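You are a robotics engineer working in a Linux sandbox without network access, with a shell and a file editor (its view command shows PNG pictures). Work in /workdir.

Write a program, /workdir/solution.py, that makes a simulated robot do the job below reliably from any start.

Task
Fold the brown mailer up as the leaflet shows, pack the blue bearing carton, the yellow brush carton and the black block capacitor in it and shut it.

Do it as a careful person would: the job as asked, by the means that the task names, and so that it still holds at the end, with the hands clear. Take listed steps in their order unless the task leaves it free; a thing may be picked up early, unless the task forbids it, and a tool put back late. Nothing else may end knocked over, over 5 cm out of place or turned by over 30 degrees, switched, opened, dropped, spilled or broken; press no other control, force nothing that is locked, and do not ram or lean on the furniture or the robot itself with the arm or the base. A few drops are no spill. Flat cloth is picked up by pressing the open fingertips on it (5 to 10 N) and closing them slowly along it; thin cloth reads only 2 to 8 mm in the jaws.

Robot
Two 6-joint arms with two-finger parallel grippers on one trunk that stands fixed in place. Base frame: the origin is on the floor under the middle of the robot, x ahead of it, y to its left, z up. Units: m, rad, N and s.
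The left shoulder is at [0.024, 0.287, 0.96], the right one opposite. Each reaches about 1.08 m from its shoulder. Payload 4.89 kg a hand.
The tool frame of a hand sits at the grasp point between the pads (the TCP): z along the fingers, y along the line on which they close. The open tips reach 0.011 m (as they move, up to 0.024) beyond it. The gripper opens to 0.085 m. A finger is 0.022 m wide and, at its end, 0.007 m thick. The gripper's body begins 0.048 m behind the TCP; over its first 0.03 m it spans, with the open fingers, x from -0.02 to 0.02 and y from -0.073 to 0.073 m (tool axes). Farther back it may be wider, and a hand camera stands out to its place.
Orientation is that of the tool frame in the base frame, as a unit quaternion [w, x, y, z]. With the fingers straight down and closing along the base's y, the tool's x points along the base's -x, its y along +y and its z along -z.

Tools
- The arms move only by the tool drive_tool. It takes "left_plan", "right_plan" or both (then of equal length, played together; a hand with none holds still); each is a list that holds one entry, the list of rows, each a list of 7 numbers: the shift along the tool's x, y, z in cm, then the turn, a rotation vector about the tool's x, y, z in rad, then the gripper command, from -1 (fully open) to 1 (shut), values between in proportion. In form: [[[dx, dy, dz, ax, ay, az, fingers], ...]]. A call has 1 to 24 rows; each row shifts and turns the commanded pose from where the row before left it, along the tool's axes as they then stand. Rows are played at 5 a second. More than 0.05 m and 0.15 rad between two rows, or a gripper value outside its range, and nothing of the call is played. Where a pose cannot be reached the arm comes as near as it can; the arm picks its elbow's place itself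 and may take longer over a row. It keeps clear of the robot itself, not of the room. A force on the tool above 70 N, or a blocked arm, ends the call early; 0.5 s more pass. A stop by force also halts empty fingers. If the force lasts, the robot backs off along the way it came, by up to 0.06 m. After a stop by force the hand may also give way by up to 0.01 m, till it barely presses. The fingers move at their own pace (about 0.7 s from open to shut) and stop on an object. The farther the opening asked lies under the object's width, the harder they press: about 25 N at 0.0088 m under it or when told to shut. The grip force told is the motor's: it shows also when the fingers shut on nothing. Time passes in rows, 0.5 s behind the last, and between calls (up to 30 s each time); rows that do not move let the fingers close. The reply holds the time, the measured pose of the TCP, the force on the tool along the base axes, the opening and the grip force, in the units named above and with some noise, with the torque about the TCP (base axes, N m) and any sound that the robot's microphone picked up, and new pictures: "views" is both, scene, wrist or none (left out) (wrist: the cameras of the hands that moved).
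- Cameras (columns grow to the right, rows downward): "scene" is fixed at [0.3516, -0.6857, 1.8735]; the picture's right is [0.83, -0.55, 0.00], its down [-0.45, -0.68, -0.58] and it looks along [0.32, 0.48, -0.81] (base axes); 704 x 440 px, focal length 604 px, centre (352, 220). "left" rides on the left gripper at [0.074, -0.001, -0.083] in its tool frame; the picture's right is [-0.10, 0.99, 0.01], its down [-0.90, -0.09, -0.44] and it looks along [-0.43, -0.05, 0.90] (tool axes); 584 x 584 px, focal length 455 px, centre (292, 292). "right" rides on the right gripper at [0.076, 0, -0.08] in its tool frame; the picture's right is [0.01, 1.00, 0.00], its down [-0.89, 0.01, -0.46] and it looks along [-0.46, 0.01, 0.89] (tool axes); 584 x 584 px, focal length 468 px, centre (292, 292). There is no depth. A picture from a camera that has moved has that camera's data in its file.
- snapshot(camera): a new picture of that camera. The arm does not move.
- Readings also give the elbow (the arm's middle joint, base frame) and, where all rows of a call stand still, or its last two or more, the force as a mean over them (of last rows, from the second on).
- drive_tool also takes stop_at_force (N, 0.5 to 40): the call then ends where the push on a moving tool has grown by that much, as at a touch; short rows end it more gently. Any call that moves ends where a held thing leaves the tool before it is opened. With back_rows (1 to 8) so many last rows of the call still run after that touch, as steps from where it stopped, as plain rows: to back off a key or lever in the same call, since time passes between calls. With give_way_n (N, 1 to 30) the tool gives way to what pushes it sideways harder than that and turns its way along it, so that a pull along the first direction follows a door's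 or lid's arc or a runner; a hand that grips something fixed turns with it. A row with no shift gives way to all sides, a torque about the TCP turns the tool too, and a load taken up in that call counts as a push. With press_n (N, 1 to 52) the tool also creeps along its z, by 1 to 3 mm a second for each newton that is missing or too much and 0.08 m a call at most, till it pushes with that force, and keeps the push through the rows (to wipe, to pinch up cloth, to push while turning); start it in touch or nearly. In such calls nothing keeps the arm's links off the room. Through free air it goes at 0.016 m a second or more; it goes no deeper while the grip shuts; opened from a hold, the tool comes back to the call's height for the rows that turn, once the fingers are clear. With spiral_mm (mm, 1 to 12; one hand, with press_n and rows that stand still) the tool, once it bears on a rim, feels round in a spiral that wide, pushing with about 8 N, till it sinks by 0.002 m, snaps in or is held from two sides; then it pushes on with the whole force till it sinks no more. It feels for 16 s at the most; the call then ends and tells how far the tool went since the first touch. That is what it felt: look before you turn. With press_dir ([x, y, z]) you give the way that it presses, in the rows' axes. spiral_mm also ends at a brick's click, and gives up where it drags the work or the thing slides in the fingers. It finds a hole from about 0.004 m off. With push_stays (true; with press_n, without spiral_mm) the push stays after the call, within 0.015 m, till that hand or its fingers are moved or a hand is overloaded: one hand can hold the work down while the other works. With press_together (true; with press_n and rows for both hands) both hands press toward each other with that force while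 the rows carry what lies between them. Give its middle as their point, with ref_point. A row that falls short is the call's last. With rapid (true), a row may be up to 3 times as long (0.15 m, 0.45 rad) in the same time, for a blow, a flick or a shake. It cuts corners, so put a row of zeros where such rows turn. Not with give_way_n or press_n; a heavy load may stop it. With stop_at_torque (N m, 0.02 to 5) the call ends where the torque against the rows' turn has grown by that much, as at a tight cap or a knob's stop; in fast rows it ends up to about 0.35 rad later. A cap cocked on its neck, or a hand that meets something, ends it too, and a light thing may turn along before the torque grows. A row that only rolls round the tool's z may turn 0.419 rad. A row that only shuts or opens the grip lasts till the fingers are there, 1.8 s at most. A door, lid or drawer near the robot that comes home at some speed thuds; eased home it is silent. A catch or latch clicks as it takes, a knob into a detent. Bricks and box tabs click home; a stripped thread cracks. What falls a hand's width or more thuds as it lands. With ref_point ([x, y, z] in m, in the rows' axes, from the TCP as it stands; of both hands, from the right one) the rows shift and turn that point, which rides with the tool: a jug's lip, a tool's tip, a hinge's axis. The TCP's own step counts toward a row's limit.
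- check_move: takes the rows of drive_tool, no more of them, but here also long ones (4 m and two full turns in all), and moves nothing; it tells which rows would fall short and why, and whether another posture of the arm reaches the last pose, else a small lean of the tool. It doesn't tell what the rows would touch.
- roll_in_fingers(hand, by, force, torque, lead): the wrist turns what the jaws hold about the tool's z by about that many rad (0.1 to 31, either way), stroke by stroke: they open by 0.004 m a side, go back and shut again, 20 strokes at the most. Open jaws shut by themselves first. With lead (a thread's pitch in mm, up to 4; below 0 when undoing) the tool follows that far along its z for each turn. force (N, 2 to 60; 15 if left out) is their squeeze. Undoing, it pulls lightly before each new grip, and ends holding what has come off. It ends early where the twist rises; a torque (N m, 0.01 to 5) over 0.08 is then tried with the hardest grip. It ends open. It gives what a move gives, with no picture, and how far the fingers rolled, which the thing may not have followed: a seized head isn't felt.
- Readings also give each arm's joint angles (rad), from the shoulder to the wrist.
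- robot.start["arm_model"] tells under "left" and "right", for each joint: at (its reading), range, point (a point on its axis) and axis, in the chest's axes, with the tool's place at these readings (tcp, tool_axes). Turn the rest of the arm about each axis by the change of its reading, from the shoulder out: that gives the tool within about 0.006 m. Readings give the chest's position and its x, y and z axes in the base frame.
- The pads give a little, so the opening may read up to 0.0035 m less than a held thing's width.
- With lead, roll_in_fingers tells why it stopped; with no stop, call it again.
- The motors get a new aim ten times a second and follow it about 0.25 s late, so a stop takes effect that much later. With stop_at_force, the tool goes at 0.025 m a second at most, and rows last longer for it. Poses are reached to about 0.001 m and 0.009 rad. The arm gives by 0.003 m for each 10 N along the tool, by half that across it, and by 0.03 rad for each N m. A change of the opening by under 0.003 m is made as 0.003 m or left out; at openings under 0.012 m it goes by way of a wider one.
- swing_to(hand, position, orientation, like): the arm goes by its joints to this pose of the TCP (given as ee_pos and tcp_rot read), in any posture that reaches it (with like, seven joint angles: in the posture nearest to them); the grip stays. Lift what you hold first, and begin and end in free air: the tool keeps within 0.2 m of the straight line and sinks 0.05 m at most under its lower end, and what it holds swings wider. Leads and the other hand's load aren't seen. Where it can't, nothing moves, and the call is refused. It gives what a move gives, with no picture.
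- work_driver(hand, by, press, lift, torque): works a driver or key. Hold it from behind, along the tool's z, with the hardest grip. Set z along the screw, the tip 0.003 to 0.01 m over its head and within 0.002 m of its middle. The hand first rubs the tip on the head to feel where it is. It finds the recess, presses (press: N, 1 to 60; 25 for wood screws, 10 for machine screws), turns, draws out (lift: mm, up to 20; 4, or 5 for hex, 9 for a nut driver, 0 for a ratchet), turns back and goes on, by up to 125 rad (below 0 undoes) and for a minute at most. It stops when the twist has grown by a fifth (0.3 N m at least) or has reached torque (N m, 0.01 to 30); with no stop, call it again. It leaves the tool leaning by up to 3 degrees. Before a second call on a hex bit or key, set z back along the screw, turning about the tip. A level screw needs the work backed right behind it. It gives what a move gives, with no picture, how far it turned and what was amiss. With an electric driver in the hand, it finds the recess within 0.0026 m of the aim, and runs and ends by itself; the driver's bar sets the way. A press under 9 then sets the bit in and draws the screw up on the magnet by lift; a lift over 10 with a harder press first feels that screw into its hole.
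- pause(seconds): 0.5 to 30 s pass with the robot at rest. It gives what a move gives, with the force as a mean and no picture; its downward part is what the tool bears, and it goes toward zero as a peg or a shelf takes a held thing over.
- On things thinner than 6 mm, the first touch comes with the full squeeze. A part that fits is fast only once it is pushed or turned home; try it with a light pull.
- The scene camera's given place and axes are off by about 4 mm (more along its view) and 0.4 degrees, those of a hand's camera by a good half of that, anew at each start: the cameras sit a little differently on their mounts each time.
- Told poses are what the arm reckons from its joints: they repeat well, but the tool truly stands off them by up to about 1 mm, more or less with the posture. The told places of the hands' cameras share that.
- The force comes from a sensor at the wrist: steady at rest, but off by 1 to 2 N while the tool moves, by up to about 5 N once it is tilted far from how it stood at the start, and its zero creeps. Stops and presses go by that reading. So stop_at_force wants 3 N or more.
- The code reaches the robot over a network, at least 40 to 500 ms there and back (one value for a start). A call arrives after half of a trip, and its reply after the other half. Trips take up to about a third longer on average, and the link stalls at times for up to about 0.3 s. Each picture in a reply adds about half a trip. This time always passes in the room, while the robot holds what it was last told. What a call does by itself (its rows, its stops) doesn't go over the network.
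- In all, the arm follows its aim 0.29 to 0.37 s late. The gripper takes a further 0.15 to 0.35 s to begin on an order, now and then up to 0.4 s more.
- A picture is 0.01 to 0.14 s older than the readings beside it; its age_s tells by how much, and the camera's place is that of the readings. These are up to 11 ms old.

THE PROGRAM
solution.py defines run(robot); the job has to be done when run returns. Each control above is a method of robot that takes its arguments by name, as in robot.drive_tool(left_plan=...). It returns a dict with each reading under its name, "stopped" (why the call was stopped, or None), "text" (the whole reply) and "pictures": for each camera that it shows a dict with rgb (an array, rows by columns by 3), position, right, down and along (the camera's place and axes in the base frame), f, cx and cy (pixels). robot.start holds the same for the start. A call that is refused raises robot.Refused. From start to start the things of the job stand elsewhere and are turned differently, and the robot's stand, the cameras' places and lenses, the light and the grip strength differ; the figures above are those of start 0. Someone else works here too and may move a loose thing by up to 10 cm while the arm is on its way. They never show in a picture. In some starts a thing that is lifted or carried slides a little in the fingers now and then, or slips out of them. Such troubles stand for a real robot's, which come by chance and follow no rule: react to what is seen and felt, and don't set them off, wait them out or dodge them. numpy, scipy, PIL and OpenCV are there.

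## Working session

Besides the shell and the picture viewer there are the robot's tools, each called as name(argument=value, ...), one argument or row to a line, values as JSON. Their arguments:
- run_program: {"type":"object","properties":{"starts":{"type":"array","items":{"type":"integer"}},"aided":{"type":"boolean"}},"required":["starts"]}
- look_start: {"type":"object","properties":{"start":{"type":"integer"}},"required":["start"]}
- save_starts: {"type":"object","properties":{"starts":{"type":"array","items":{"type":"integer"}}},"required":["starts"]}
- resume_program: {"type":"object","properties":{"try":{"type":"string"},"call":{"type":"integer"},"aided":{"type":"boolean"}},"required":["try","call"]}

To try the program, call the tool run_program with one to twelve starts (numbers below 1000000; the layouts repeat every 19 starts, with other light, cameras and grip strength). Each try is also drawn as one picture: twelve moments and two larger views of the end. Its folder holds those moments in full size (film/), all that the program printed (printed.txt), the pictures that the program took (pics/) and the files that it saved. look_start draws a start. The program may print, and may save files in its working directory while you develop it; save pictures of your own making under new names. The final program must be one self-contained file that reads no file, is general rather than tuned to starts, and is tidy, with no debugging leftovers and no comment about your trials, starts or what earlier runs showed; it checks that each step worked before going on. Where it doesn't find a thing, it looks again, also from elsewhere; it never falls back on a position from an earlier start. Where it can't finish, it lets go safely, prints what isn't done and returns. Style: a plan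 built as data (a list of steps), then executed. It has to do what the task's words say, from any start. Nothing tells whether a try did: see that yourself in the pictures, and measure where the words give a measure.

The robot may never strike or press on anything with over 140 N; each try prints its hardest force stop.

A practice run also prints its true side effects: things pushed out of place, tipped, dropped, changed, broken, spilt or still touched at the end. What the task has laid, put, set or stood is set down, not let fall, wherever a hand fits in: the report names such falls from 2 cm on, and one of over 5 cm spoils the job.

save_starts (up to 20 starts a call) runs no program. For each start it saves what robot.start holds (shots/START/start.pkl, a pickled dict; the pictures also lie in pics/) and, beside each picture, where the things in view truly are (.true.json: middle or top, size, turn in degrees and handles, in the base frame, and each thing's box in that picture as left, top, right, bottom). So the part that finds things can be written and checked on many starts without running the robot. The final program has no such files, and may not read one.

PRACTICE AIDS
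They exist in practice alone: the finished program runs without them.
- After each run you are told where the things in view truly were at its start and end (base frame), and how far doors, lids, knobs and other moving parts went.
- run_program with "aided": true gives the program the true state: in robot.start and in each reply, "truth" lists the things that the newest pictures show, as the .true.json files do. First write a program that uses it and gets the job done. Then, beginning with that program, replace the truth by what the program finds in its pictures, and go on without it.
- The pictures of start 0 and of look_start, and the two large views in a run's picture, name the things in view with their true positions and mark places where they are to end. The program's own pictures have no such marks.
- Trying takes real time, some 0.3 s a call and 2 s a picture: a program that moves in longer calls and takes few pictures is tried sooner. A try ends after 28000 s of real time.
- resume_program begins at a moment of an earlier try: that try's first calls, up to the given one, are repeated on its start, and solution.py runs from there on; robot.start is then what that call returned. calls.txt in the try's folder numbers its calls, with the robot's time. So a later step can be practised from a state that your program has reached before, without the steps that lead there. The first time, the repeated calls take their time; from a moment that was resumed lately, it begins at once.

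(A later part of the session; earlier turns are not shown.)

```bash
cd /workdir && python3 dev/build.py && cat dev/sum.py && cat dev/hook.py && cat dev/build.py
```

```text
# sum.py RUNGLOB: one line a try: what was measured, and what was odd
import sys,glob,re
for d in sorted(glob.glob('/workdir/runs/'+sys.argv[1])):
    L=open(d+'/log.txt').read().split('\n');o=[];n=[];step=''
    for l in L:
        if l.startswith('#'): step=l.split()[0]
        elif l.startswith('  see'):
            o+=[x for x in re.findall(r'[A-Z]+=-?\d+',l) if not x.startswith('B=')];n.append(sum(eval(re.search(r' n(\[.*?\])',l)[1])))
            mv=[float(x) for x in re.search(r'moved\[(.*?)\]',l)[1].split()]
            if max(map(abs,mv))>8: o.append(f'{step}moved{[round(x) for x in mv]}')
        elif 'CHECK' in l or 'SLIPPED' in l: o.append(step+l.split()[0])
        elif l.startswith('  thing') and 'none' in l: o.append(step+'none')
        elif l.startswith('  !') and not re.search('click|left the tool|as much as',l): o.append(step+l[4:90])
    print(d.split('start')[1],int(d.split('start')[1])%19,'nmin',min(n or [0]),' '.join(o).replace('=',''))


# ======================= DEV HOOK (not part of the final program)
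import pickle,traceback,time as _time
np.set_printoptions(precision=1,suppress=True,linewidth=200)
_N={'front':'front wall','back':'back wall','lid':'lid','tuck':'tuck flap'}
for _s in('left','right'): _N.update({f'{_s} {a}':f'{_s} {b}' for a,b in(('front ear','front ear'),('back ear','back ear'),('outer','outer wall'),('rim','wall top'),('inner','inner wall'),('wing','lid wing'))})
_ab=lambda n:''.join(w[0] for w in n.split()).upper()
class Spy:
    def __init__(s,r): s.r=r;s.start=r.start;s.Refused=r.Refused;s.n=0;s.k=-1;s.seen={};s.all={t['name']:t for t in r.start.get('truth',[])};s.rec=[];s.f=open('log.txt','w');s.states={}
    def log(s,*a): print(*a,file=s.f,flush=True)
    def snapshot(s,camera):
        s.n+=1;r=s.r.snapshot(camera=camera)
        for t in r.get('truth',[]): s.seen[t['name']]=s.all[t['name']]=t
        return r
    def pause(s,**k): s.n+=1;r=s.r.pause(**k);s.note(r);return r
    def swing_to(s,**k): s.n+=1;r=s.r.swing_to(**k);s.note(r);s.log('    joints',np.degrees(k['like']),np.degrees(r[k['hand']+'_joint angles']));return r
    def drive_tool(s,**k): s.n+=1;s.seen={};r=s.r.drive_tool(**k);s.note(r);return r
    def note(s,r):
        j=s.job;old,j.state=j.state,r;F=inv(j.mailer.frame) if j.mailer else np.eye(4)
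        s.log('    .',s.n,*[f"{h.name[0].upper()}{apply(F@h.frame,(0,0,finger_reach(h.width)))} F{F[:3,:3]@h.reading('contact_force')} w{h.width:.1f} g{h.reading('grasp_force'):.0f}".replace('  ',' ').replace('  ',' ') for h in j.hands]);j.state=old
        odd=[l for l in r['text'].split('\n') if l and not l.startswith(('left_','right_','chest','time','left joints allow','right joints allow','stops so far'))]
        if odd: s.log('  !',s.n,[o[:110] for o in odd])
    def true(s,m):
        t=s.seen.get('brown mailer') or s.all.get('brown mailer')
        if not t: return None
        return Mailer(standing(t['centre'][0]*1000,t['centre'][1]*1000,m.frame[2,3],t['yaw']+90) if 'brown mailer' in s.seen else m.frame,m.folds).folded({k:s.seen['brown mailer '+n]['now'] for k,n in _N.items() if 'brown mailer '+n in s.seen})
    def cams(s): return {k:dict(vars(c)) for k,c in s.job.cameras.items()}
    def keep(s,kind,views,**k): s.rec.append(dict(kind=kind,step=s.step,pics=[v.tag for v in views],corners=[v.corners for v in views],cams=s.cams(),truth=dict(s.seen),**k))
def _err(a,b):
    D=inv(b.frame)@a.frame;return np.array([*D[:2,3],bearing(D[:2,0])])
_view,_track,_thing,_perform,_run,_Job=Job.view,track,find_thing,perform,run,Job.__init__
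def view_(job,hand=None):
    v=_view(job,hand);SPY.k+=1;SPY.v=v;v.tag=f'{SPY.n:03d}_{v.camera.name}_{SPY.k}';v.corners=hand.finger_corners() if hand else ();return v
Job.view=view_
def init_(job,robot):
    SPY.job=job
    if RESUME:
        st=pickle.loads(RESUME);robot.start={**robot.start,'arm_model':st['arm']}
        if 'left_ee_pos' not in robot.start: robot.start.update(robot.r.pause(seconds=.5));robot.n+=1
    _Job(job,robot)
    if RESUME:
        robot.n+=st['n'];job.mailer=Mailer(*st['mailer']);vars(job).update(st['job'])
        for k,c in st['cams'].items(): vars(job.cameras[k]).update(c)
        for h,d in zip(job.hands,st['hands']): vars(h).update(d);h.aim=Pose(*d['aim'])
        job.lead=job.hand(st['lead']);job.aid=job.lead.other
        del PLAN[:st['i']]
Job.__init__=init_
def track(views,mailer,measure=(),held=False):
    t0=_time.time();m=_track(views,mailer,measure,held);T=SPY.true(mailer)
    SPY.keep('track',views,prior=tuple(mailer),measure=measure,held=held,true=T and tuple(T))
    o=f"  see {views[0].tag[:3]} moved{_err(m,mailer)} n{[agreement([v],m) for v in views]} {_time.time()-t0:.0f}s "
    o+=' '.join(f"{_ab(k)}={m.folds[k]:.0f}"+(f"({T.folds[k]:.0f})" if T else '') for k in _N if k in measure or k=='back' or T and abs(T.folds[k]-m.folds[k])>5)
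    if T:
        o+=f' err{_err(m,T)}'
        if SHADOW and SPY.job.table is not None:
            if abs(_err(m,T)).max()>2.5: m=m._replace(frame=T.frame);o+=' OVERRIDE'
            bad={k:T.folds[k] for k in(*measure,'back','lid','tuck') if abs(T.folds[k]-m.folds[k])>4}
            if bad: m=m.folded(bad);o+=f' OVERRIDE {list(bad)}'
    SPY.log(o);return m
def find_thing(view,colour,table,*a):
    b=_thing(view,colour,table,*a);SPY.keep('thing',[view],colour=colour,table=table,mailer=tuple(SPY.job.mailer))
    o=f'  thing {view.tag} {colour} '+(f'{apply(inv(table),b.frame[:3,3])} {b.length:.0f}x{b.width:.0f} c{b.clarity:.2f}' if b else 'none')
    t=[t for n,t in SPY.all.items() if n.startswith(colour) and 'size' in t]
    if t:
        t=t[0];sz=np.array(t['size'])*1000;T=Block(standing(*np.array(t['centre'])*1000-(0,0,sz[2]/2),t['yaw']+90*(sz[0]<sz[1])),sz[:2].max(),sz[:2].min(),1)
        if b: e=_err(b,T);e[2]=(e[2]+45)%90-45;o+=f' err{e} true {sz}'
        if SHADOW and(not b or abs(e).max()>6): b=T;o+=' OVERRIDE'
    SPY.log(o);return b
def perform(job,step):
    SPY.step=step.text;i=_ALL.index(step);SPY.log(f"#{i} {step.text} call {SPY.n} t {job.state['time']}")
    if job.mailer: SPY.states[i]=dict(i=i,n=SPY.n,mailer=tuple(job.mailer),cams=SPY.cams(),arm=SPY.start['arm_model'],job={k:v for k,v in vars(job).items() if k not in('robot','state','cameras','hands','left','right','mailer','lead','aid')},lead=job.lead.name,hands=[{**{k:v for k,v in vars(h).items() if k!='job'},'aim':tuple(h.aim)} for h in job.hands])
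    if i>=UNTIL: raise SystemExit
    def act(*a):
        try: ok=step.action(*a)
        except Slipped: SPY.log('  SLIPPED');print('slipped in',step.text);raise
        if not ok: SPY.log('  CHECK FAILED');print('check failed in',step.text)
        return ok
    _perform(job,step._replace(action=act))
    if i==3: SPY.log('  at',job.mailer.frame[:3,3],job.table is not None and(job.table[:3,3],round(bearing(job.table[:2,0]),1)),*[c.correction for c in job.cameras.values()],SPY.all.get('brown mailer',{}).get('centre'))
_ALL=list(PLAN)
def run(robot):
    global SPY
    SPY=Spy(robot)
    try: _run(SPY)
    except SystemExit: pass
    except Exception: print(traceback.format_exc()[-1500:])
    finally: SPY.log('END',SPY.n,SPY.job.state['time']);pickle.dump(dict(rec=SPY.rec,states=SPY.states),open('rec.pkl','wb'))
_edge=find_table_edge
def find_table_edge(views,mailer): SPY.keep('edge',views,mailer=tuple(mailer));return _edge(views,mailer)
_print=print
def print(*a,**k): _print(*(a if k else [' '.join(map(str,a))[:40 if a[0]=='Not done:' else 1500]]),**k)
_oij,_pick,_lit=offset_in_jaws,pick,lies_in_tray
def _true_thing(c):
    for n,t in SPY.all.items():
        if n.startswith(c) and 'size' in t: sz=np.array(t['size'])*1000;return Block(standing(*np.array(t['centre'])*1000-(0,0,sz[2]/2),t['yaw']+90*(sz[0]<sz[1])),sz[:2].max(),sz[:2].min(),1)
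def offset_in_jaws(h,b):
    o=_oij(h,b);T=_true_thing(SPY.step.split()[2]);SPY.keep('jaws',[SPY.v],hand=h.frame,width=h.width,block=tuple(b),mailer=tuple(SPY.job.mailer))
    SPY.log('  offset',o,SPY.n,T and SPY.job.mailer.frame[:3,:3].T@(T.frame[:3,3]-apply(h.frame,(0,0,finger_reach(h.width)))));return o
def pick(h,b):
    T=_true_thing(SPY.step.split()[2]);SPY.keep('hover',[SPY.v],block=tuple(b));SPY.log(f'  hover {b.length:.0f}x{b.width:.0f} c{b.clarity:.2f}',T and _err(b,T));return _pick(h,b)
def lies_in_tray(h,c):
    n=SPY.n;r=_lit(h,c);SPY.keep('tray',[SPY.v],mailer=tuple(SPY.job.mailer));SPY.log('  in tray',r,(SPY.n-n)//2,np.array(SPY.job.packed));return r
# build.py [final] [shadow] [until=N] [resume=RUN:STEP]
import sys,glob,pickle
a=dict((x.split('=')+[1])[:2] for x in sys.argv[1:])
s=''.join(open(f).read() for f in sorted(glob.glob('/workdir/dev/p[1-9].py')))
if 'final' not in a:
    R=None
    if 'resume' in a:
        run,i=a['resume'].split(':');st=pickle.load(open(glob.glob(f'/workdir/runs/{run}*/rec.pkl')[0],'rb'))['states'][int(i)];R=pickle.dumps(st);print('resume at call',st['n'])
    s+=open('/workdir/dev/hook.py').read()+f"SHADOW={'shadow' in a}\nUNTIL={a.get('until',99)}\nRESUME={R!r}\n"
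    if 'extra' in a: s+=open(a['extra']).read()
open('/workdir/solution.py','w').write(s)
```

run_program(
  starts=[4012,4010,4014,4015,4019,4020,4023,4025],
)

```text
start 4012: the program ran to its end; ended at 166 s after 126 calls; force stops 0; side effects: mailer front is still touched; picture: runs/064_start4012/film.png
truly, at the start (base frame, m): brown mailer middle [0.705, 0.18, 0.726], turned -73.0 degrees; blue bearing carton middle [0.687, -0.148, 0.741], turned 148.0 degrees; brown mailer inside top [0.709, 0.181, 0.727], turned -73.0 degrees; yellow brush carton middle [0.778, -0.133, 0.742], turned 162.0 degrees; black block capacitor middle [0.871, -0.127, 0.742], turned 0.0 degrees; brown mailer left outer wall middle [0.665, 0.308, 0.726], turned to -0.0 degrees (shut 90.0, open 0.0); brown mailer left front ear middle [0.6, 0.266, 0.726], turned to -0.0 degrees (shut 90.0, open 0.0); brown mailer left wall top middle [0.654, 0.345, 0.726], turned to -0.0 degrees (shut 90.0, open 0.0); brown mailer left inner wall middle [0.643, 0.381, 0.726], turned to -0.0 degrees (shut 90.0, open 0.0); brown mailer left back ear middle [0.743, 0.31, 0.726], turned to 0.0 degrees (shut 90.0, open 0.0); brown mailer front wall middle [0.632, 0.157, 0.726], turned to -0.0 degrees (shut 90.0, open 0.0); brown mailer back wall middle [0.779, 0.203, 0.726], turned to -0.0 degrees (shut 90.0, open 0.0); brown mailer left lid wing middle [0.816, 0.332, 0.726], turned to 0.0 degrees (shut 90.0, open 0.0); brown mailer lid middle [0.851, 0.225, 0.726], turned to -0.0 degrees (shut 90.0, open 0.0); brown mailer right front ear middle [0.667, 0.05, 0.726], turned to -0.0 degrees (shut 90.0, open 0.0); brown mailer right outer wall middle [0.745, 0.052, 0.726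], turned to -0.0 degrees (shut 90.0, open 0.0)
truly, at the end (base frame, m): brown mailer middle [0.735, 0.104, 0.841], turned -72.0 degrees; blue bearing carton middle [0.687, -0.148, 0.741], turned 148.0 degrees; brown mailer inside top [0.737, 0.104, 0.837], turned -72.0 degrees; yellow brush carton middle [0.778, -0.133, 0.742], turned 162.0 degrees; black block capacitor middle [0.871, -0.127, 0.742], turned 0.0 degrees; brown mailer right front ear middle [0.777, 0.003, 0.921], turned to 0.0 degrees (shut 90.0, open 0.0); brown mailer front wall middle [0.742, 0.11, 0.916], turned to 10.7 degrees (shut 90.0, open 0.0); brown mailer left lid wing middle [0.798, 0.238, 0.756], turned to 0.2 degrees (shut 90.0, open 0.0); brown mailer left back ear middle [0.73, 0.218, 0.781], turned to 0.0 degrees (shut 90.0, open 0.0); brown mailer lid middle [0.835, 0.132, 0.761], turned to 2.2 degrees (shut 90.0, open 0.0); brown mailer right outer wall middle [0.777, -0.023, 0.847], turned to -0.1 degrees (shut 90.0, open 0.0); brown mailer back wall middle [0.767, 0.111, 0.787], turned to 70.8 degrees (shut 90.0, open 0.0); brown mailer left outer wall middle [0.694, 0.231, 0.834], turned to -0.1 degrees (shut 90.0, open 0.0); brown mailer tuck flap middle [0.9, 0.152, 0.739], turned to 0.3 degrees (shut 90.0, open 0.0); brown mailer left front ear middle [0.707, 0.217, 0.909], turned to 0.0 degrees (shut 90.0, open 0.0); brown mailer right wall top middle [0.789, -0.06, 0.849], turned to -0.3 degrees (shut 90.0, open 0.0)
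truly, parts that move: brown mailer left outer wall turns from 90 (shut) to 0 (open) degrees: -0 at the start, -0.1 to -0 on the way, -0.1 at the end; brown mailer left front ear turns from 90 (shut) to 0 (open) degrees: -0 at the start, -0 to -0 on the way, 0 at the end; brown mailer left wall top turns from 90 (shut) to 0 (open) degrees: -0 at the start, -0 to -0 on the way, -0 at the end; brown mailer left inner wall turns from 90 (shut) to 0 (open) degrees: -0 at the start, -0 to -0 on the way, -0 at the end; brown mailer left back ear turns from 90 (shut) to 0 (open) degrees: 0 at the start, 0 to 0 on the way, 0 at the end; brown mailer front wall turns from 90 (shut) to 0 (open) degrees: -0 at the start, -0 to 24.1 on the way, 10.7 at the end; brown mailer back wall turns from 90 (shut) to 0 (open) degrees: -0 at the start, -0 to 115.9 on the way, 70.8 at the end; brown mailer left lid wing turns from 90 (shut) to 0 (open) degrees: 0 at the start, 0 to 0.2 on the way, 0.2 at the end
Stopped at "fold up the back wall": out of reach, approached as far as the arm can: row 17 (row 17: joint 3 at its end (1 is at the shoulder); short by 0.004 m and 0.035 rad).
Not done: fold up the back wall; fold up

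start 4010: the program ran to its end; ended at 683 s after 347 calls; force stops 0; side effects: none; picture: runs/064_start4010/film.png
truly, at the start (base frame, m): brown mailer middle [0.733, 0.088, 0.723], turned -91.0 degrees; blue bearing carton middle [0.685, -0.263, 0.739], turned 95.0 degrees; brown mailer inside top [0.737, 0.088, 0.725], turned -91.0 degrees; yellow brush carton middle [0.778, -0.247, 0.74], turned 127.0 degrees; black block capacitor middle [0.866, -0.223, 0.739], turned 167.0 degrees; brown mailer left front ear middle [0.66, 0.203, 0.723], turned to -0.0 degrees (shut 90.0, open 0.0); brown mailer left outer wall middle [0.736, 0.222, 0.723], turned to -0.0 degrees (shut 90.0, open 0.0); brown mailer left wall top middle [0.736, 0.261, 0.723], turned to -0.0 degrees (shut 90.0, open 0.0); brown mailer left inner wall middle [0.737, 0.299, 0.723], turned to -0.0 degrees (shut 90.0, open 0.0); brown mailer front wall middle [0.656, 0.09, 0.723], turned to -0.0 degrees (shut 90.0, open 0.0); brown mailer left back ear middle [0.81, 0.2, 0.723], turned to 0.0 degrees (shut 90.0, open 0.0); brown mailer back wall middle [0.81, 0.087, 0.723], turned to -0.0 degrees (shut 90.0, open 0.0); brown mailer right inner wall middle [0.729, -0.122, 0.723], turned to -0.0 degrees (shut 90.0, open 0.0); brown mailer left lid wing middle [0.886, 0.198, 0.723], turned to 0.0 degrees (shut 90.0, open 0.0); order board middle [0.794, -0.237, 0.727], turned -83.0 degrees; brown mailer right front ear middle [0.656, -0.023, 0.723], turned to -0.0 degrees (shut 90.0, open 0.0)
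truly, at the end (base frame, m): brown mailer middle [0.669, -0.001, 0.723], turned -91.0 degrees; brown mailer left wall top middle [0.671, 0.094, 0.794], turned to 92.6 degrees (shut 90.0, open 0.0); brown mailer right wall top middle [0.668, -0.096, 0.794], turned to 89.5 degrees (shut 90.0, open 0.0); brown mailer left lid wing middle [0.674, 0.086, 0.768], turned to 89.7 degrees (shut 90.0, open 0.0); brown mailer right lid wing middle [0.671, -0.088, 0.768], turned to 90.4 degrees (shut 90.0, open 0.0); brown mailer left outer wall middle [0.671, 0.098, 0.759], turned to 89.6 degrees (shut 90.0, open 0.0); brown mailer right outer wall middle [0.668, -0.099, 0.759], turned to 89.6 degrees (shut 90.0, open 0.0); brown mailer left inner wall middle [0.671, 0.09, 0.759], turned to 86.8 degrees (shut 90.0, open 0.0); brown mailer left front ear middle [0.647, 0.095, 0.757], turned to 89.3 degrees (shut 90.0, open 0.0); brown mailer right inner wall middle [0.668, -0.092, 0.76], turned to 89.9 degrees (shut 90.0, open 0.0); brown mailer right front ear middle [0.644, -0.096, 0.757], turned to 89.3 degrees (shut 90.0, open 0.0); brown mailer lid middle [0.669, -0.001, 0.793], turned to 91.2 degrees (shut 90.0, open 0.0); brown mailer tuck flap middle [0.63, 0.0, 0.759], turned to 88.5 degrees (shut 90.0, open 0.0); brown mailer front wall middle [0.627, 0.0, 0.759], turned to 89.3 degrees (shut 90.0, open 0.0); brown mailer back wall middle [0.71, -0.002, 0.759], turned to 91.1 degrees (shut 90.0, open 0.0); order board middle [0.794, -0.237, 0.727], turned -83.0 degrees
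truly, parts that move: brown mailer left front ear turns from 90 (shut) to 0 (open) degrees: -0 at the start, -0 to 131.5 on the way, 89.3 at the end; brown mailer left outer wall turns from 90 (shut) to 0 (open) degrees: -0 at the start, -0.1 to 90.3 on the way, 89.6 at the end; brown mailer left wall top turns from 90 (shut) to 0 (open) degrees: -0 at the start, -0 to 100 on the way, 92.6 at the end; brown mailer left inner wall turns from 90 (shut) to 0 (open) degrees: -0 at the start, -0 to 109.4 on the way, 86.8 at the end; brown mailer front wall turns from 90 (shut) to 0 (open) degrees: -0 at the start, -0 to 113.3 on the way, 89.3 at the end; brown mailer left back ear turns from 90 (shut) to 0 (open) degrees: 0 at the start, 0 to 126.4 on the way, 89.3 at the end; brown mailer back wall turns from 90 (shut) to 0 (open) degrees: -0 at the start, -0 to 119.4 on the way, 91.1 at the end; brown mailer right inner wall turns from 90 (shut) to 0 (open) degrees: -0 at the start, -0 to 110.1 on the way, 89.9 at the end
The mailer is folded, packed and shut.

start 4014: the program ran to its end; ended at 681 s after 357 calls; force stops 0; side effects: none; picture: runs/064_start4014/film.png
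truly, at the start (base frame, m): brown mailer middle [0.761, -0.007, 0.74], turned -95.0 degrees; blue bearing carton middle [0.851, -0.313, 0.755], turned -123.0 degrees; brown mailer inside top [0.765, -0.008, 0.741], turned -95.0 degrees; yellow brush carton middle [0.783, -0.314, 0.756], turned -109.0 degrees; black block capacitor middle [0.691, -0.335, 0.756], turned -151.0 degrees; order board middle [0.765, -0.316, 0.743], turned 98.0 degrees; brown mailer right inner wall middle [0.741, -0.217, 0.74], turned to -0.0 degrees (shut 90.0, open 0.0); brown mailer right wall top middle [0.744, -0.179, 0.74], turned to -0.0 degrees (shut 90.0, open 0.0); brown mailer left front ear middle [0.696, 0.112, 0.74], turned to -0.0 degrees (shut 90.0, open 0.0); brown mailer front wall middle [0.684, 0.0, 0.74], turned to -0.0 degrees (shut 90.0, open 0.0); brown mailer right outer wall middle [0.748, -0.141, 0.74], turned to -0.0 degrees (shut 90.0, open 0.0); brown mailer right front ear middle [0.675, -0.113, 0.74], turned to -0.0 degrees (shut 90.0, open 0.0); brown mailer left outer wall middle [0.773, 0.126, 0.74], turned to -0.0 degrees (shut 90.0, open 0.0); brown mailer left wall top middle [0.777, 0.165, 0.74], turned to -0.0 degrees (shut 90.0, open 0.0); brown mailer right back ear middle [0.825, -0.127, 0.74], turned to 0.0 degrees (shut 90.0, open 0.0); brown mailer left inner wall middle [0.78, 0.202, 0.74], turned to -0.0 degrees (shut 90.0, open 0.0)
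truly, at the end (base frame, m): brown mailer middle [0.694, -0.071, 0.74], turned -93.0 degrees; brown mailer right wall top middle [0.69, -0.166, 0.81], turned to 94.5 degrees (shut 90.0, open 0.0); brown mailer left wall top middle [0.699, 0.024, 0.81], turned to 94.1 degrees (shut 90.0, open 0.0); brown mailer right lid wing middle [0.693, -0.158, 0.784], turned to 89.9 degrees (shut 90.0, open 0.0); brown mailer left lid wing middle [0.701, 0.015, 0.784], turned to 90.1 degrees (shut 90.0, open 0.0); brown mailer right outer wall middle [0.69, -0.17, 0.775], turned to 89.6 degrees (shut 90.0, open 0.0); brown mailer left outer wall middle [0.699, 0.027, 0.775], turned to 89.6 degrees (shut 90.0, open 0.0); brown mailer right front ear middle [0.666, -0.165, 0.773], turned to 89.3 degrees (shut 90.0, open 0.0); brown mailer right inner wall middle [0.69, -0.163, 0.775], turned to 84.9 degrees (shut 90.0, open 0.0); brown mailer left inner wall middle [0.698, 0.02, 0.776], turned to 85.3 degrees (shut 90.0, open 0.0); brown mailer left front ear middle [0.675, 0.025, 0.773], turned to 89.3 degrees (shut 90.0, open 0.0); brown mailer lid middle [0.694, -0.071, 0.809], turned to 91.0 degrees (shut 90.0, open 0.0); brown mailer tuck flap middle [0.655, -0.069, 0.776], turned to 88.6 degrees (shut 90.0, open 0.0); brown mailer front wall middle [0.652, -0.069, 0.775], turned to 89.3 degrees (shut 90.0, open 0.0); brown mailer back wall middle [0.735, -0.073, 0.775], turned to 91.1 degrees (shut 90.0, open 0.0); order board middle [0.765, -0.316, 0.743], turned 98.0 degrees
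truly, parts that move: brown mailer right inner wall turns from 90 (shut) to 0 (open) degrees: -0 at the start, -0 to 109.9 on the way, 84.9 at the end; brown mailer right wall top turns from 90 (shut) to 0 (open) degrees: -0 at the start, -0 to 99.8 on the way, 94.5 at the end; brown mailer left front ear turns from 90 (shut) to 0 (open) degrees: -0 at the start, -0 to 135.2 on the way, 89.3 at the end; brown mailer front wall turns from 90 (shut) to 0 (open) degrees: -0 at the start, -0 to 115.2 on the way, 89.3 at the end; brown mailer right outer wall turns from 90 (shut) to 0 (open) degrees: -0 at the start, -0.1 to 90.3 on the way, 89.6 at the end; brown mailer right front ear turns from 90 (shut) to 0 (open) degrees: -0 at the start, -0 to 134.9 on the way, 89.3 at the end; brown mailer left outer wall turns from 90 (shut) to 0 (open) degrees: -0 at the start, -0.2 to 90.3 on the way, 89.6 at the end; brown mailer left wall top turns from 90 (shut) to 0 (open) degrees: -0 at the start, -0 to 99.6 on the way, 94.1 at the end
check failed in pack the yellow brush carton
The mailer is folded, packed and shut.

start 4015: the program ran to its end; ended at 678 s after 355 calls; force stops 0; side effects: none; picture: runs/064_start4015/film.png
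truly, at the start (base frame, m): brown mailer middle [0.759, -0.016, 0.727], turned -94.0 degrees; blue bearing carton middle [0.769, -0.378, 0.743], turned -159.0 degrees; brown mailer inside top [0.763, -0.017, 0.729], turned -94.0 degrees; yellow brush carton middle [0.861, -0.406, 0.743], turned 2.0 degrees; black block capacitor middle [0.937, -0.386, 0.743], turned -109.0 degrees; brown mailer left front ear middle [0.691, 0.101, 0.727], turned to -0.0 degrees (shut 90.0, open 0.0); brown mailer left wall top middle [0.769, 0.156, 0.727], turned to -0.0 degrees (shut 90.0, open 0.0); brown mailer left outer wall middle [0.767, 0.117, 0.727], turned to -0.0 degrees (shut 90.0, open 0.0); brown mailer left inner wall middle [0.772, 0.194, 0.727], turned to -0.0 degrees (shut 90.0, open 0.0); brown mailer front wall middle [0.682, -0.012, 0.727], turned to -0.0 degrees (shut 90.0, open 0.0); brown mailer left back ear middle [0.841, 0.092, 0.727], turned to 0.0 degrees (shut 90.0, open 0.0); brown mailer right front ear middle [0.677, -0.124, 0.727], turned to -0.0 degrees (shut 90.0, open 0.0); brown mailer back wall middle [0.836, -0.021, 0.727], turned to -0.0 degrees (shut 90.0, open 0.0); brown mailer left lid wing middle [0.916, 0.086, 0.727], turned to 0.0 degrees (shut 90.0, open 0.0); order board middle [0.868, -0.378, 0.73], turned -102.0 degrees; brown mailer right outer wall middle [0.75, -0.15, 0.727], turned to -0.0 degrees (shut 90.0, open 0.0)
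truly, at the end (base frame, m): brown mailer middle [0.728, -0.114, 0.727], turned -95.0 degrees; brown mailer right wall top middle [0.72, -0.209, 0.798], turned to 94.6 degrees (shut 90.0, open 0.0); brown mailer left wall top middle [0.736, -0.02, 0.798], turned to 92.2 degrees (shut 90.0, open 0.0); brown mailer right lid wing middle [0.724, -0.201, 0.772], turned to 90.7 degrees (shut 90.0, open 0.0); brown mailer left lid wing middle [0.738, -0.028, 0.772], turned to 89.2 degrees (shut 90.0, open 0.0); brown mailer right outer wall middle [0.72, -0.213, 0.763], turned to 89.6 degrees (shut 90.0, open 0.0); brown mailer left outer wall middle [0.736, -0.016, 0.763], turned to 89.6 degrees (shut 90.0, open 0.0); brown mailer right inner wall middle [0.72, -0.205, 0.763], turned to 84.8 degrees (shut 90.0, open 0.0); brown mailer right front ear middle [0.696, -0.207, 0.761], turned to 89.3 degrees (shut 90.0, open 0.0); brown mailer left inner wall middle [0.736, -0.023, 0.763], turned to 87.3 degrees (shut 90.0, open 0.0); brown mailer left front ear middle [0.712, -0.018, 0.761], turned to 89.3 degrees (shut 90.0, open 0.0); brown mailer lid middle [0.728, -0.114, 0.797], turned to 90.6 degrees (shut 90.0, open 0.0); brown mailer tuck flap middle [0.689, -0.111, 0.764], turned to 89.0 degrees (shut 90.0, open 0.0); brown mailer front wall middle [0.686, -0.111, 0.762], turned to 89.3 degrees (shut 90.0, open 0.0); brown mailer back wall middle [0.769, -0.118, 0.763], turned to 91.1 degrees (shut 90.0, open 0.0); order board middle [0.868, -0.378, 0.73], turned -102.0 degrees
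truly, parts that move: brown mailer left front ear turns from 90 (shut) to 0 (open) degrees: -0 at the start, -0 to 135.7 on the way, 89.3 at the end; brown mailer left wall top turns from 90 (shut) to 0 (open) degrees: -0 at the start, -0 to 99.5 on the way, 92.2 at the end; brown mailer left outer wall turns from 90 (shut) to 0 (open) degrees: -0 at the start, -0 to 90.3 on the way, 89.6 at the end; brown mailer left inner wall turns from 90 (shut) to 0 (open) degrees: -0 at the start, -0 to 99 on the way, 87.3 at the end; brown mailer front wall turns from 90 (shut) to 0 (open) degrees: -0 at the start, -0 to 116.3 on the way, 89.3 at the end; brown mailer left back ear turns from 90 (shut) to 0 (open) degrees: 0 at the start, 0 to 130.4 on the way, 89.3 at the end; brown mailer right front ear turns from 90 (shut) to 0 (open) degrees: -0 at the start, -0 to 136.4 on the way, 89.3 at the end; brown mailer back wall turns from 90 (shut) to 0 (open) degrees: -0 at the start, -0 to 118.9 on the way, 91.1 at the end
The mailer is folded, packed and shut.

start 4019: the program ran to its end; ended at 397 s after 182 calls; force stops 0; side effects: none; picture: runs/064_start4019/film.png
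truly, at the start (base frame, m): brown mailer middle [0.769, 0.075, 0.726], turned -100.0 degrees; blue bearing carton middle [0.77, -0.243, 0.741], turned -86.0 degrees; brown mailer inside top [0.773, 0.074, 0.728], turned -100.0 degrees; yellow brush carton middle [0.856, -0.246, 0.741], turned 108.0 degrees; black block capacitor middle [0.962, -0.206, 0.741], turned -97.0 degrees; brown mailer left front ear middle [0.716, 0.199, 0.726], turned to -0.0 degrees (shut 90.0, open 0.0); brown mailer left wall top middle [0.801, 0.245, 0.726], turned to -0.0 degrees (shut 90.0, open 0.0); brown mailer left inner wall middle [0.807, 0.282, 0.726], turned to -0.0 degrees (shut 90.0, open 0.0); brown mailer left outer wall middle [0.794, 0.206, 0.726], turned to -0.0 degrees (shut 90.0, open 0.0); brown mailer front wall middle [0.694, 0.088, 0.726], turned to -0.0 degrees (shut 90.0, open 0.0); brown mailer left back ear middle [0.864, 0.172, 0.726], turned to 0.0 degrees (shut 90.0, open 0.0); brown mailer right inner wall middle [0.731, -0.133, 0.726], turned to -0.0 degrees (shut 90.0, open 0.0); brown mailer right wall top middle [0.738, -0.096, 0.726], turned to -0.0 degrees (shut 90.0, open 0.0); order board middle [0.87, -0.227, 0.729], turned -88.0 degrees; brown mailer back wall middle [0.845, 0.061, 0.726], turned to -0.0 degrees (shut 90.0, open 0.0); brown mailer left lid wing middle [0.938, 0.157, 0.726], turned to 0.0 degrees (shut 90.0, open 0.0)
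truly, at the end (base frame, m): brown mailer middle [0.735, -0.021, 0.726], turned -90.0 degrees; blue bearing carton middle [0.77, -0.243, 0.741], turned -86.0 degrees; brown mailer inside top [0.739, -0.021, 0.728], turned -90.0 degrees; yellow brush carton middle [0.856, -0.246, 0.741], turned 108.0 degrees; brown mailer right wall top middle [0.734, -0.116, 0.797], turned to 93.6 degrees (shut 90.0, open 0.0); brown mailer right front ear middle [0.711, -0.116, 0.76], turned to 89.3 degrees (shut 90.0, open 0.0); brown mailer right inner wall middle [0.734, -0.112, 0.762], turned to 85.8 degrees (shut 90.0, open 0.0); brown mailer right outer wall middle [0.734, -0.119, 0.762], turned to 89.6 degrees (shut 90.0, open 0.0); brown mailer front wall middle [0.693, -0.021, 0.761], turned to 89.5 degrees (shut 90.0, open 0.0); brown mailer right back ear middle [0.777, -0.116, 0.764], turned to 89.1 degrees (shut 90.0, open 0.0); brown mailer right lid wing middle [0.83, -0.133, 0.82], turned to 0.0 degrees (shut 90.0, open 0.0); brown mailer left lid wing middle [0.831, 0.091, 0.821], turned to 0.2 degrees (shut 90.0, open 0.0); brown mailer lid middle [0.832, -0.021, 0.822], turned to 0.1 degrees (shut 90.0, open 0.0); brown mailer left front ear middle [0.71, 0.08, 0.76], turned to 72.1 degrees (shut 90.0, open 0.0); brown mailer back wall middle [0.794, -0.021, 0.757], turned to 60.0 degrees (shut 90.0, open 0.0); brown mailer left back ear middle [0.779, 0.08, 0.764], turned to 70.3 degrees (shut 90.0, open 0.0)
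truly, parts that move: brown mailer left front ear turns from 90 (shut) to 0 (open) degrees: -0 at the start, -0 to 129.7 on the way, 72.1 at the end; brown mailer left wall top turns from 90 (shut) to 0 (open) degrees: -0 at the start, -0 to 25.8 on the way, 22.9 at the end; brown mailer left inner wall turns from 90 (shut) to 0 (open) degrees: -0 at the start, -1.3 to 3.5 on the way, -1.3 at the end; brown mailer left outer wall turns from 90 (shut) to 0 (open) degrees: -0 at the start, -0.1 to 12.1 on the way, 6 at the end; brown mailer front wall turns from 90 (shut) to 0 (open) degrees: -0 at the start, -0 to 114.8 on the way, 89.5 at the end; brown mailer left back ear turns from 90 (shut) to 0 (open) degrees: 0 at the start, 0 to 126.6 on the way, 70.3 at the end; brown mailer right inner wall turns from 90 (shut) to 0 (open) degrees: -0 at the start, -0 to 99.8 on the way, 85.8 at the end; brown mailer right wall top turns from 90 (shut) to 0 (open) degrees: -0 at the start, -0 to 99.6 on the way, 93.6 at the end
check failed in lift the left side flap
check failed in lift the left side flap
check failed in lift the left side flap
Stopped at "lift the left side flap": its check failed.
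Not done: lift the left side flap; roll

start 4020: the program ran to its end; ended at 786 s after 349 calls; force stops 0; side effects: none; picture: runs/064_start4020/film.png
truly, at the start (base frame, m): brown mailer middle [0.737, -0.006, 0.733], turned -102.0 degrees; blue bearing carton middle [0.956, -0.308, 0.748], turned -45.0 degrees; brown mailer inside top [0.741, -0.007, 0.734], turned -102.0 degrees; yellow brush carton middle [0.888, -0.309, 0.748], turned 55.0 degrees; black block capacitor middle [0.809, -0.286, 0.748], turned -57.0 degrees; brown mailer left front ear middle [0.686, 0.12, 0.733], turned to -0.0 degrees (shut 90.0, open 0.0); brown mailer right inner wall middle [0.695, -0.212, 0.733], turned to -0.0 degrees (shut 90.0, open 0.0); brown mailer left outer wall middle [0.764, 0.126, 0.733], turned to -0.0 degrees (shut 90.0, open 0.0); brown mailer left wall top middle [0.772, 0.164, 0.733], turned to -0.0 degrees (shut 90.0, open 0.0); brown mailer right wall top middle [0.702, -0.175, 0.733], turned to -0.0 degrees (shut 90.0, open 0.0); brown mailer front wall middle [0.662, 0.01, 0.733], turned to -0.0 degrees (shut 90.0, open 0.0); brown mailer right front ear middle [0.641, -0.101, 0.733], turned to -0.0 degrees (shut 90.0, open 0.0); brown mailer left inner wall middle [0.779, 0.201, 0.733], turned to -0.0 degrees (shut 90.0, open 0.0); brown mailer right outer wall middle [0.71, -0.137, 0.733], turned to -0.0 degrees (shut 90.0, open 0.0); brown mailer left back ear middle [0.833, 0.09, 0.733], turned to 0.0 degrees (shut 90.0, open 0.0); brown mailer back wall middle [0.813, -0.021, 0.733], turned to -0.0 degrees (shut 90.0, open 0.0)
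truly, at the end (base frame, m): brown mailer middle [0.7, -0.049, 0.733], turned -89.0 degrees; brown mailer right wall top middle [0.702, -0.144, 0.804], turned to 90.9 degrees (shut 90.0, open 0.0); brown mailer left wall top middle [0.698, 0.046, 0.803], turned to 94.1 degrees (shut 90.0, open 0.0); brown mailer right lid wing middle [0.706, -0.137, 0.777], turned to 89.2 degrees (shut 90.0, open 0.0); brown mailer left lid wing middle [0.701, 0.038, 0.777], turned to 89.2 degrees (shut 90.0, open 0.0); brown mailer right outer wall middle [0.702, -0.148, 0.768], turned to 89.6 degrees (shut 90.0, open 0.0); brown mailer left outer wall middle [0.698, 0.049, 0.768], turned to 89.6 degrees (shut 90.0, open 0.0); brown mailer right inner wall middle [0.702, -0.141, 0.769], turned to 88.5 degrees (shut 90.0, open 0.0); brown mailer right front ear middle [0.678, -0.145, 0.766], turned to 89.3 degrees (shut 90.0, open 0.0); brown mailer left front ear middle [0.674, 0.045, 0.766], turned to 89.3 degrees (shut 90.0, open 0.0); brown mailer left inner wall middle [0.698, 0.042, 0.769], turned to 85.3 degrees (shut 90.0, open 0.0); brown mailer lid middle [0.7, -0.049, 0.802], turned to 91.2 degrees (shut 90.0, open 0.0); brown mailer tuck flap middle [0.661, -0.05, 0.768], turned to 88.4 degrees (shut 90.0, open 0.0); brown mailer front wall middle [0.658, -0.05, 0.768], turned to 89.3 degrees (shut 90.0, open 0.0); brown mailer back wall middle [0.741, -0.048, 0.768], turned to 91.1 degrees (shut 90.0, open 0.0); order board middle [0.88, -0.304, 0.736], turned 79.0 degrees
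truly, parts that move: brown mailer left front ear turns from 90 (shut) to 0 (open) degrees: -0 at the start, -0 to 132.3 on the way, 89.3 at the end; brown mailer right inner wall turns from 90 (shut) to 0 (open) degrees: -0 at the start, -0 to 99.2 on the way, 88.5 at the end; brown mailer left outer wall turns from 90 (shut) to 0 (open) degrees: -0 at the start, -0.3 to 90.3 on the way, 89.6 at the end; brown mailer left wall top turns from 90 (shut) to 0 (open) degrees: -0 at the start, -0 to 99.7 on the way, 94.1 at the end; brown mailer right wall top turns from 90 (shut) to 0 (open) degrees: -0 at the start, -0 to 99.5 on the way, 90.9 at the end; brown mailer front wall turns from 90 (shut) to 0 (open) degrees: -0 at the start, -0 to 115.1 on the way, 89.3 at the end; brown mailer right front ear turns from 90 (shut) to 0 (open) degrees: -0 at the start, -0 to 134.5 on the way, 89.3 at the end; brown mailer left inner wall turns from 90 (shut) to 0 (open) degrees: -0 at the start, -0 to 99.5 on the way, 85.3 at the end
The mailer is folded, packed and shut.

start 4023: the program ran to its end; ended at 265 s after 127 calls; force stops 0; side effects: none; picture: runs/064_start4023/film.png
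truly, at the start (base frame, m): brown mailer middle [0.767, 0.011, 0.734], turned -94.0 degrees; blue bearing carton middle [0.764, -0.304, 0.749], turned -53.0 degrees; brown mailer inside top [0.771, 0.011, 0.736], turned -94.0 degrees; yellow brush carton middle [0.844, -0.284, 0.749], turned 173.0 degrees; black block capacitor middle [0.935, -0.277, 0.75], turned -124.0 degrees; brown mailer left front ear middle [0.701, 0.13, 0.734], turned to -0.0 degrees (shut 90.0, open 0.0); brown mailer front wall middle [0.691, 0.017, 0.734], turned to -0.0 degrees (shut 90.0, open 0.0); brown mailer left outer wall middle [0.778, 0.145, 0.734], turned to -0.0 degrees (shut 90.0, open 0.0); brown mailer right front ear middle [0.684, -0.095, 0.734], turned to -0.0 degrees (shut 90.0, open 0.0); brown mailer left wall top middle [0.781, 0.184, 0.734], turned to -0.0 degrees (shut 90.0, open 0.0); brown mailer right inner wall middle [0.751, -0.199, 0.734], turned to -0.0 degrees (shut 90.0, open 0.0); brown mailer left inner wall middle [0.784, 0.221, 0.734], turned to -0.0 degrees (shut 90.0, open 0.0); brown mailer right wall top middle [0.754, -0.161, 0.734], turned to -0.0 degrees (shut 90.0, open 0.0); brown mailer left back ear middle [0.851, 0.118, 0.734], turned to 0.0 degrees (shut 90.0, open 0.0); brown mailer back wall middle [0.844, 0.005, 0.734], turned to -0.0 degrees (shut 90.0, open 0.0); brown mailer right outer wall middle [0.757, -0.122, 0.734], turned to -0.0 degrees (shut 90.0, open 0.0)
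truly, at the end (base frame, m): brown mailer middle [0.728, 0.036, 0.734], turned -94.0 degrees; blue bearing carton middle [0.764, -0.304, 0.749], turned -53.0 degrees; brown mailer inside top [0.732, 0.036, 0.736], turned -94.0 degrees; yellow brush carton middle [0.844, -0.284, 0.749], turned 173.0 degrees; black block capacitor middle [0.935, -0.277, 0.75], turned -124.0 degrees; brown mailer left front ear middle [0.71, 0.138, 0.768], turned to 73.4 degrees (shut 90.0, open 0.0); brown mailer right wall top middle [0.721, -0.059, 0.805], turned to 89.3 degrees (shut 90.0, open 0.0); brown mailer front wall middle [0.686, 0.039, 0.769], turned to 89.6 degrees (shut 90.0, open 0.0); brown mailer left back ear middle [0.779, 0.134, 0.772], turned to 69.6 degrees (shut 90.0, open 0.0); brown mailer left lid wing middle [0.832, 0.142, 0.828], turned to 0.2 degrees (shut 90.0, open 0.0); brown mailer right lid wing middle [0.816, -0.082, 0.828], turned to 0.1 degrees (shut 90.0, open 0.0); brown mailer left outer wall middle [0.737, 0.17, 0.734], turned to 0.4 degrees (shut 90.0, open 0.0); brown mailer lid middle [0.825, 0.03, 0.83], turned to 0.1 degrees (shut 90.0, open 0.0); brown mailer right outer wall middle [0.721, -0.062, 0.77], turned to 89.6 degrees (shut 90.0, open 0.0); brown mailer right inner wall middle [0.722, -0.055, 0.771], turned to 90.1 degrees (shut 90.0, open 0.0); brown mailer right front ear middle [0.698, -0.057, 0.768], turned to 89.3 degrees (shut 90.0, open 0.0)
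truly, parts that move: brown mailer left front ear turns from 90 (shut) to 0 (open) degrees: -0 at the start, -0 to 132.5 on the way, 73.4 at the end; brown mailer front wall turns from 90 (shut) to 0 (open) degrees: -0 at the start, -0 to 115.3 on the way, 89.6 at the end; brown mailer left outer wall turns from 90 (shut) to 0 (open) degrees: -0 at the start, -0.1 to 0.5 on the way, 0.4 at the end; brown mailer right front ear turns from 90 (shut) to 0 (open) degrees: -0 at the start, -0 to 135.4 on the way, 89.3 at the end; brown mailer left wall top turns from 90 (shut) to 0 (open) degrees: -0 at the start, -0 to -0 on the way, -0 at the end; brown mailer right inner wall turns from 90 (shut) to 0 (open) degrees: -0 at the start, -0 to 109.4 on the way, 90.1 at the end; brown mailer left inner wall turns from 90 (shut) to 0 (open) degrees: -0 at the start, -0 to -0 on the way, -0 at the end; brown mailer right wall top turns from 90 (shut) to 0 (open) degrees: -0 at the start, -0 to 99.6 on the way, 89.3 at the end
check failed in roll the right side wall in
Stopped at "roll the right side wall in": its check failed.
Not done: roll the right side wall in; m

start 4025: the program ran to its end; ended at 763 s after 358 calls; force stops 0; side effects: none; picture: runs/064_start4025/film.png
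truly, at the start (base frame, m): brown mailer middle [0.767, 0.062, 0.73], turned -116.0 degrees; blue bearing carton middle [0.815, -0.211, 0.745], turned 146.0 degrees; brown mailer inside top [0.77, 0.061, 0.731], turned -116.0 degrees; yellow brush carton middle [0.9, -0.241, 0.745], turned -76.0 degrees; black block capacitor middle [0.973, -0.232, 0.745], turned 102.0 degrees; brown mailer right inner wall middle [0.675, -0.128, 0.73], turned to -0.0 degrees (shut 90.0, open 0.0); brown mailer right wall top middle [0.692, -0.093, 0.73], turned to -0.0 degrees (shut 90.0, open 0.0); brown mailer left front ear middle [0.748, 0.197, 0.73], turned to -0.0 degrees (shut 90.0, open 0.0); brown mailer front wall middle [0.698, 0.096, 0.73], turned to -0.0 degrees (shut 90.0, open 0.0); brown mailer right outer wall middle [0.709, -0.058, 0.73], turned to -0.0 degrees (shut 90.0, open 0.0); brown mailer right front ear middle [0.65, -0.007, 0.73], turned to -0.0 degrees (shut 90.0, open 0.0); brown mailer right back ear middle [0.786, -0.072, 0.73], turned to 0.0 degrees (shut 90.0, open 0.0); brown mailer left outer wall middle [0.825, 0.183, 0.73], turned to -0.0 degrees (shut 90.0, open 0.0); brown mailer left wall top middle [0.842, 0.218, 0.73], turned to -0.0 degrees (shut 90.0, open 0.0); order board middle [0.892, -0.233, 0.733], turned -99.0 degrees; brown mailer left inner wall middle [0.858, 0.252, 0.73], turned to -0.0 degrees (shut 90.0, open 0.0)
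truly, at the end (base frame, m): brown mailer middle [0.727, 0.015, 0.73], turned -88.0 degrees; brown mailer right wall top middle [0.731, -0.08, 0.801], turned to 93.1 degrees (shut 90.0, open 0.0); brown mailer left wall top middle [0.723, 0.111, 0.801], turned to 91.6 degrees (shut 90.0, open 0.0); brown mailer right lid wing middle [0.733, -0.071, 0.775], turned to 90.4 degrees (shut 90.0, open 0.0); brown mailer left lid wing middle [0.726, 0.102, 0.775], turned to 90.1 degrees (shut 90.0, open 0.0); brown mailer right outer wall middle [0.731, -0.083, 0.765], turned to 89.6 degrees (shut 90.0, open 0.0); brown mailer left outer wall middle [0.723, 0.114, 0.765], turned to 89.6 degrees (shut 90.0, open 0.0); brown mailer right inner wall middle [0.73, -0.076, 0.766], turned to 86.3 degrees (shut 90.0, open 0.0); brown mailer right front ear middle [0.707, -0.081, 0.764], turned to 89.3 degrees (shut 90.0, open 0.0); brown mailer left inner wall middle [0.723, 0.107, 0.766], turned to 87.9 degrees (shut 90.0, open 0.0); brown mailer left front ear middle [0.699, 0.109, 0.764], turned to 89.3 degrees (shut 90.0, open 0.0); brown mailer lid middle [0.727, 0.015, 0.8], turned to 90.0 degrees (shut 90.0, open 0.0); brown mailer tuck flap middle [0.688, 0.014, 0.767], turned to 89.7 degrees (shut 90.0, open 0.0); brown mailer front wall middle [0.685, 0.014, 0.765], turned to 89.3 degrees (shut 90.0, open 0.0); brown mailer back wall middle [0.768, 0.017, 0.765], turned to 91.0 degrees (shut 90.0, open 0.0); order board middle [0.892, -0.233, 0.733], turned -99.0 degrees
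truly, parts that move: brown mailer right inner wall turns from 90 (shut) to 0 (open) degrees: -0 at the start, -0 to 109.9 on the way, 86.3 at the end; brown mailer right wall top turns from 90 (shut) to 0 (open) degrees: -0 at the start, -0 to 99.6 on the way, 93.1 at the end; brown mailer left front ear turns from 90 (shut) to 0 (open) degrees: -0 at the start, -0 to 132.2 on the way, 89.3 at the end; brown mailer front wall turns from 90 (shut) to 0 (open) degrees: -0 at the start, -0 to 115 on the way, 89.3 at the end; brown mailer right outer wall turns from 90 (shut) to 0 (open) degrees: -0 at the start, -0.1 to 90.3 on the way, 89.6 at the end; brown mailer right front ear turns from 90 (shut) to 0 (open) degrees: -0 at the start, -0 to 136.1 on the way, 89.3 at the end; brown mailer right back ear turns from 90 (shut) to 0 (open) degrees: 0 at the start, 0 to 131 on the way, 89.3 at the end; brown mailer left outer wall turns from 90 (shut) to 0 (open) degrees: -0 at the start, -0.2 to 90.1 on the way, 89.6 at the end
check failed in pack the blue bearing carton
The mailer is folded, packed and shut.
```

```bash
cd /workdir; python3 dev/sum.py '064*'; echo; grep -A28 '^#14' runs/064_start4023/log.txt | cut -c1-200
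```

```text
4010 1 nmin 244 #4moved[9, 1, 0] LBE68 LFE70 RBE72 RFE72 RO42 RO88 LO38 LO90 F88 RW88 LW88 T27 T57 L96 T86 L93
4012 3 nmin 436 #4moved[10, 0, 6] #6122 ['right hand out of reach, approached as far as the arm can: row 17 (row 17: joint
4014 5 nmin 194 #4moved[10, -4, -1] LBE70 LFE78 RBE74 RFE74 RO42 RO88 LO38 LO88 F88 #21CHECK RW87 LW88 T27 T57 L93 T84 L93
4015 6 nmin 285 LBE74 LFE72 RBE69 RFE74 RO44 RO88 LO38 LO90 F88 RW87 LW88 T27 T58 L92 T86 L92
4019 10 nmin 315 #4moved[16, -6, -4] LBE70 LFE70 RBE72 RFE70 RO38 RO88 LO14 #17CHECK LO15 #17CHECK LO15 #17CHECK
4020 11 nmin 343 #4moved[19, -16, -5] LBE74 LFE74 RBE72 RFE69 RO44 RO90 LO36 LO88 F87 RW87 LW86 T26 T57 L90 T87 L92
4023 14 nmin 251 LBE70 LFE74 RBE69 RFE69 RO38 RO82 #14CHECK
4025 16 nmin 336 #4moved[17, -6, -7] LBE70 LFE69 RBE75 RFE74 RO44 RO88 LO38 LO90 F88 #23CHECK RW88 LW88 T27 T58 L88 T88 L88

#14 roll the right side wall in call 110 t 223.8
    . 111 L[-41.8 66.9 47.5] F[-0. 0.1 1.8] w2.8 g38 R[ -0.2 -277.9 72.6] F[-0.1 0.1 0. ] w61.6 g0
    . 112 L[-41.8 67.1 47.6] F[0.1 0.1 1.7] w2.8 g38 R[ -0.8 -137.9 122. ] F[-0.4 -1.4 -0.2] w61.6 g0
    . 113 L[-41.9 67.2 47.5] F[0.3 1.6 0.4] w2.8 g38 R[ -0.6 -78. 70.3] F[ 0.7 -0.8 0.8] w61.9 g0
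    . 114 L[-42. 67. 47.5] F[-0.1 -0.5 1.3] w2.8 g38 R[ -0.7 -78.2 32.8] F[-0.1 0.1 1.2] w53.9 g0
    . 115 L[-42. 67. 47.5] F[-0.3 0.4 1.8] w2.8 g38 R[ -0.3 -85. 13. ] F[-0.4 0.8 0.9] w31.5 g0
    . 116 L[-41.8 66.6 47.8] F[ 0.4 -1.9 2.1] w2.8 g38 R[ -0.1 -93.5 14.9] F[-0.6 2.1 -0.8] w12.9 g2
    . 117 L[-41.9 67. 47.7] F[-0.6 0.2 1.7] w2.8 g38 R[ -0.6 -94.8 14.7] F[ 0.4 -0.3 -0.5] w9.1 g21
    . 118 L[-41.9 67. 47.6] F[-0.1 -0. 1.6] w2.8 g38 R[ -0.6 -94.8 14.8] F[-0.1 -0.1 -0.3] w20.3 g0
    . 119 L[-41.9 67. 47.6] F[-0.3 -0.1 0.9] w2.8 g39 R[ -0.7 -95. 94.4] F[-0.1 0.1 -0.9] w20.3 g0
    . 120 L[-41.9 67. 47.6] F[-0.8 -0.3 1.2] w2.8 g38 R[ -0.7 -92.2 92.5] F[-0.3 -0.1 -0.2] w0.0 g32
    . 121 L[-42. 67.1 47.5] F[-0. 0.3 0.3] w2.8 g38 R[ -0.5 -91.3 74. ] F[-2.1 0. 10.7] w0.0 g33
  ! 121 ['heard: click']
    . 122 L[-41.9 67.1 47.5] F[-0.7 0.4 1.3] w2.8 g38 R[ -1.1 -91.6 118.2] F[ 0. -0.3 -0.4] w0.0 g31
    . 123 L[-42. 67.2 47.5] F[-0.3 0.7 1. ] w2.8 g38 R[ -16.6 -144.9 196.4] F[-0.6 0.9 -1.3] w85.1 g0
  see 124 moved[-0.3 -0.   0. ] n[279, 224] 1s B=59 RO=82
  CHECK FAILED
    . 126 L[-41.4 67.8 46.2] F[-0.1 -0. 0. ] w12.9 g0 R[ -16.4 -144.9 196.6] F[-0.7 1.1 -1.1] w85.1 g0
    . 127 L[-42.4 79.3 135.5] F[-0.4 -0.2 -0.4] w12.9 g0 R[ -16.4 -144.9 196.6] F[-0.5 1.2 -1. ] w85.1 g0
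END 127 265.1
```

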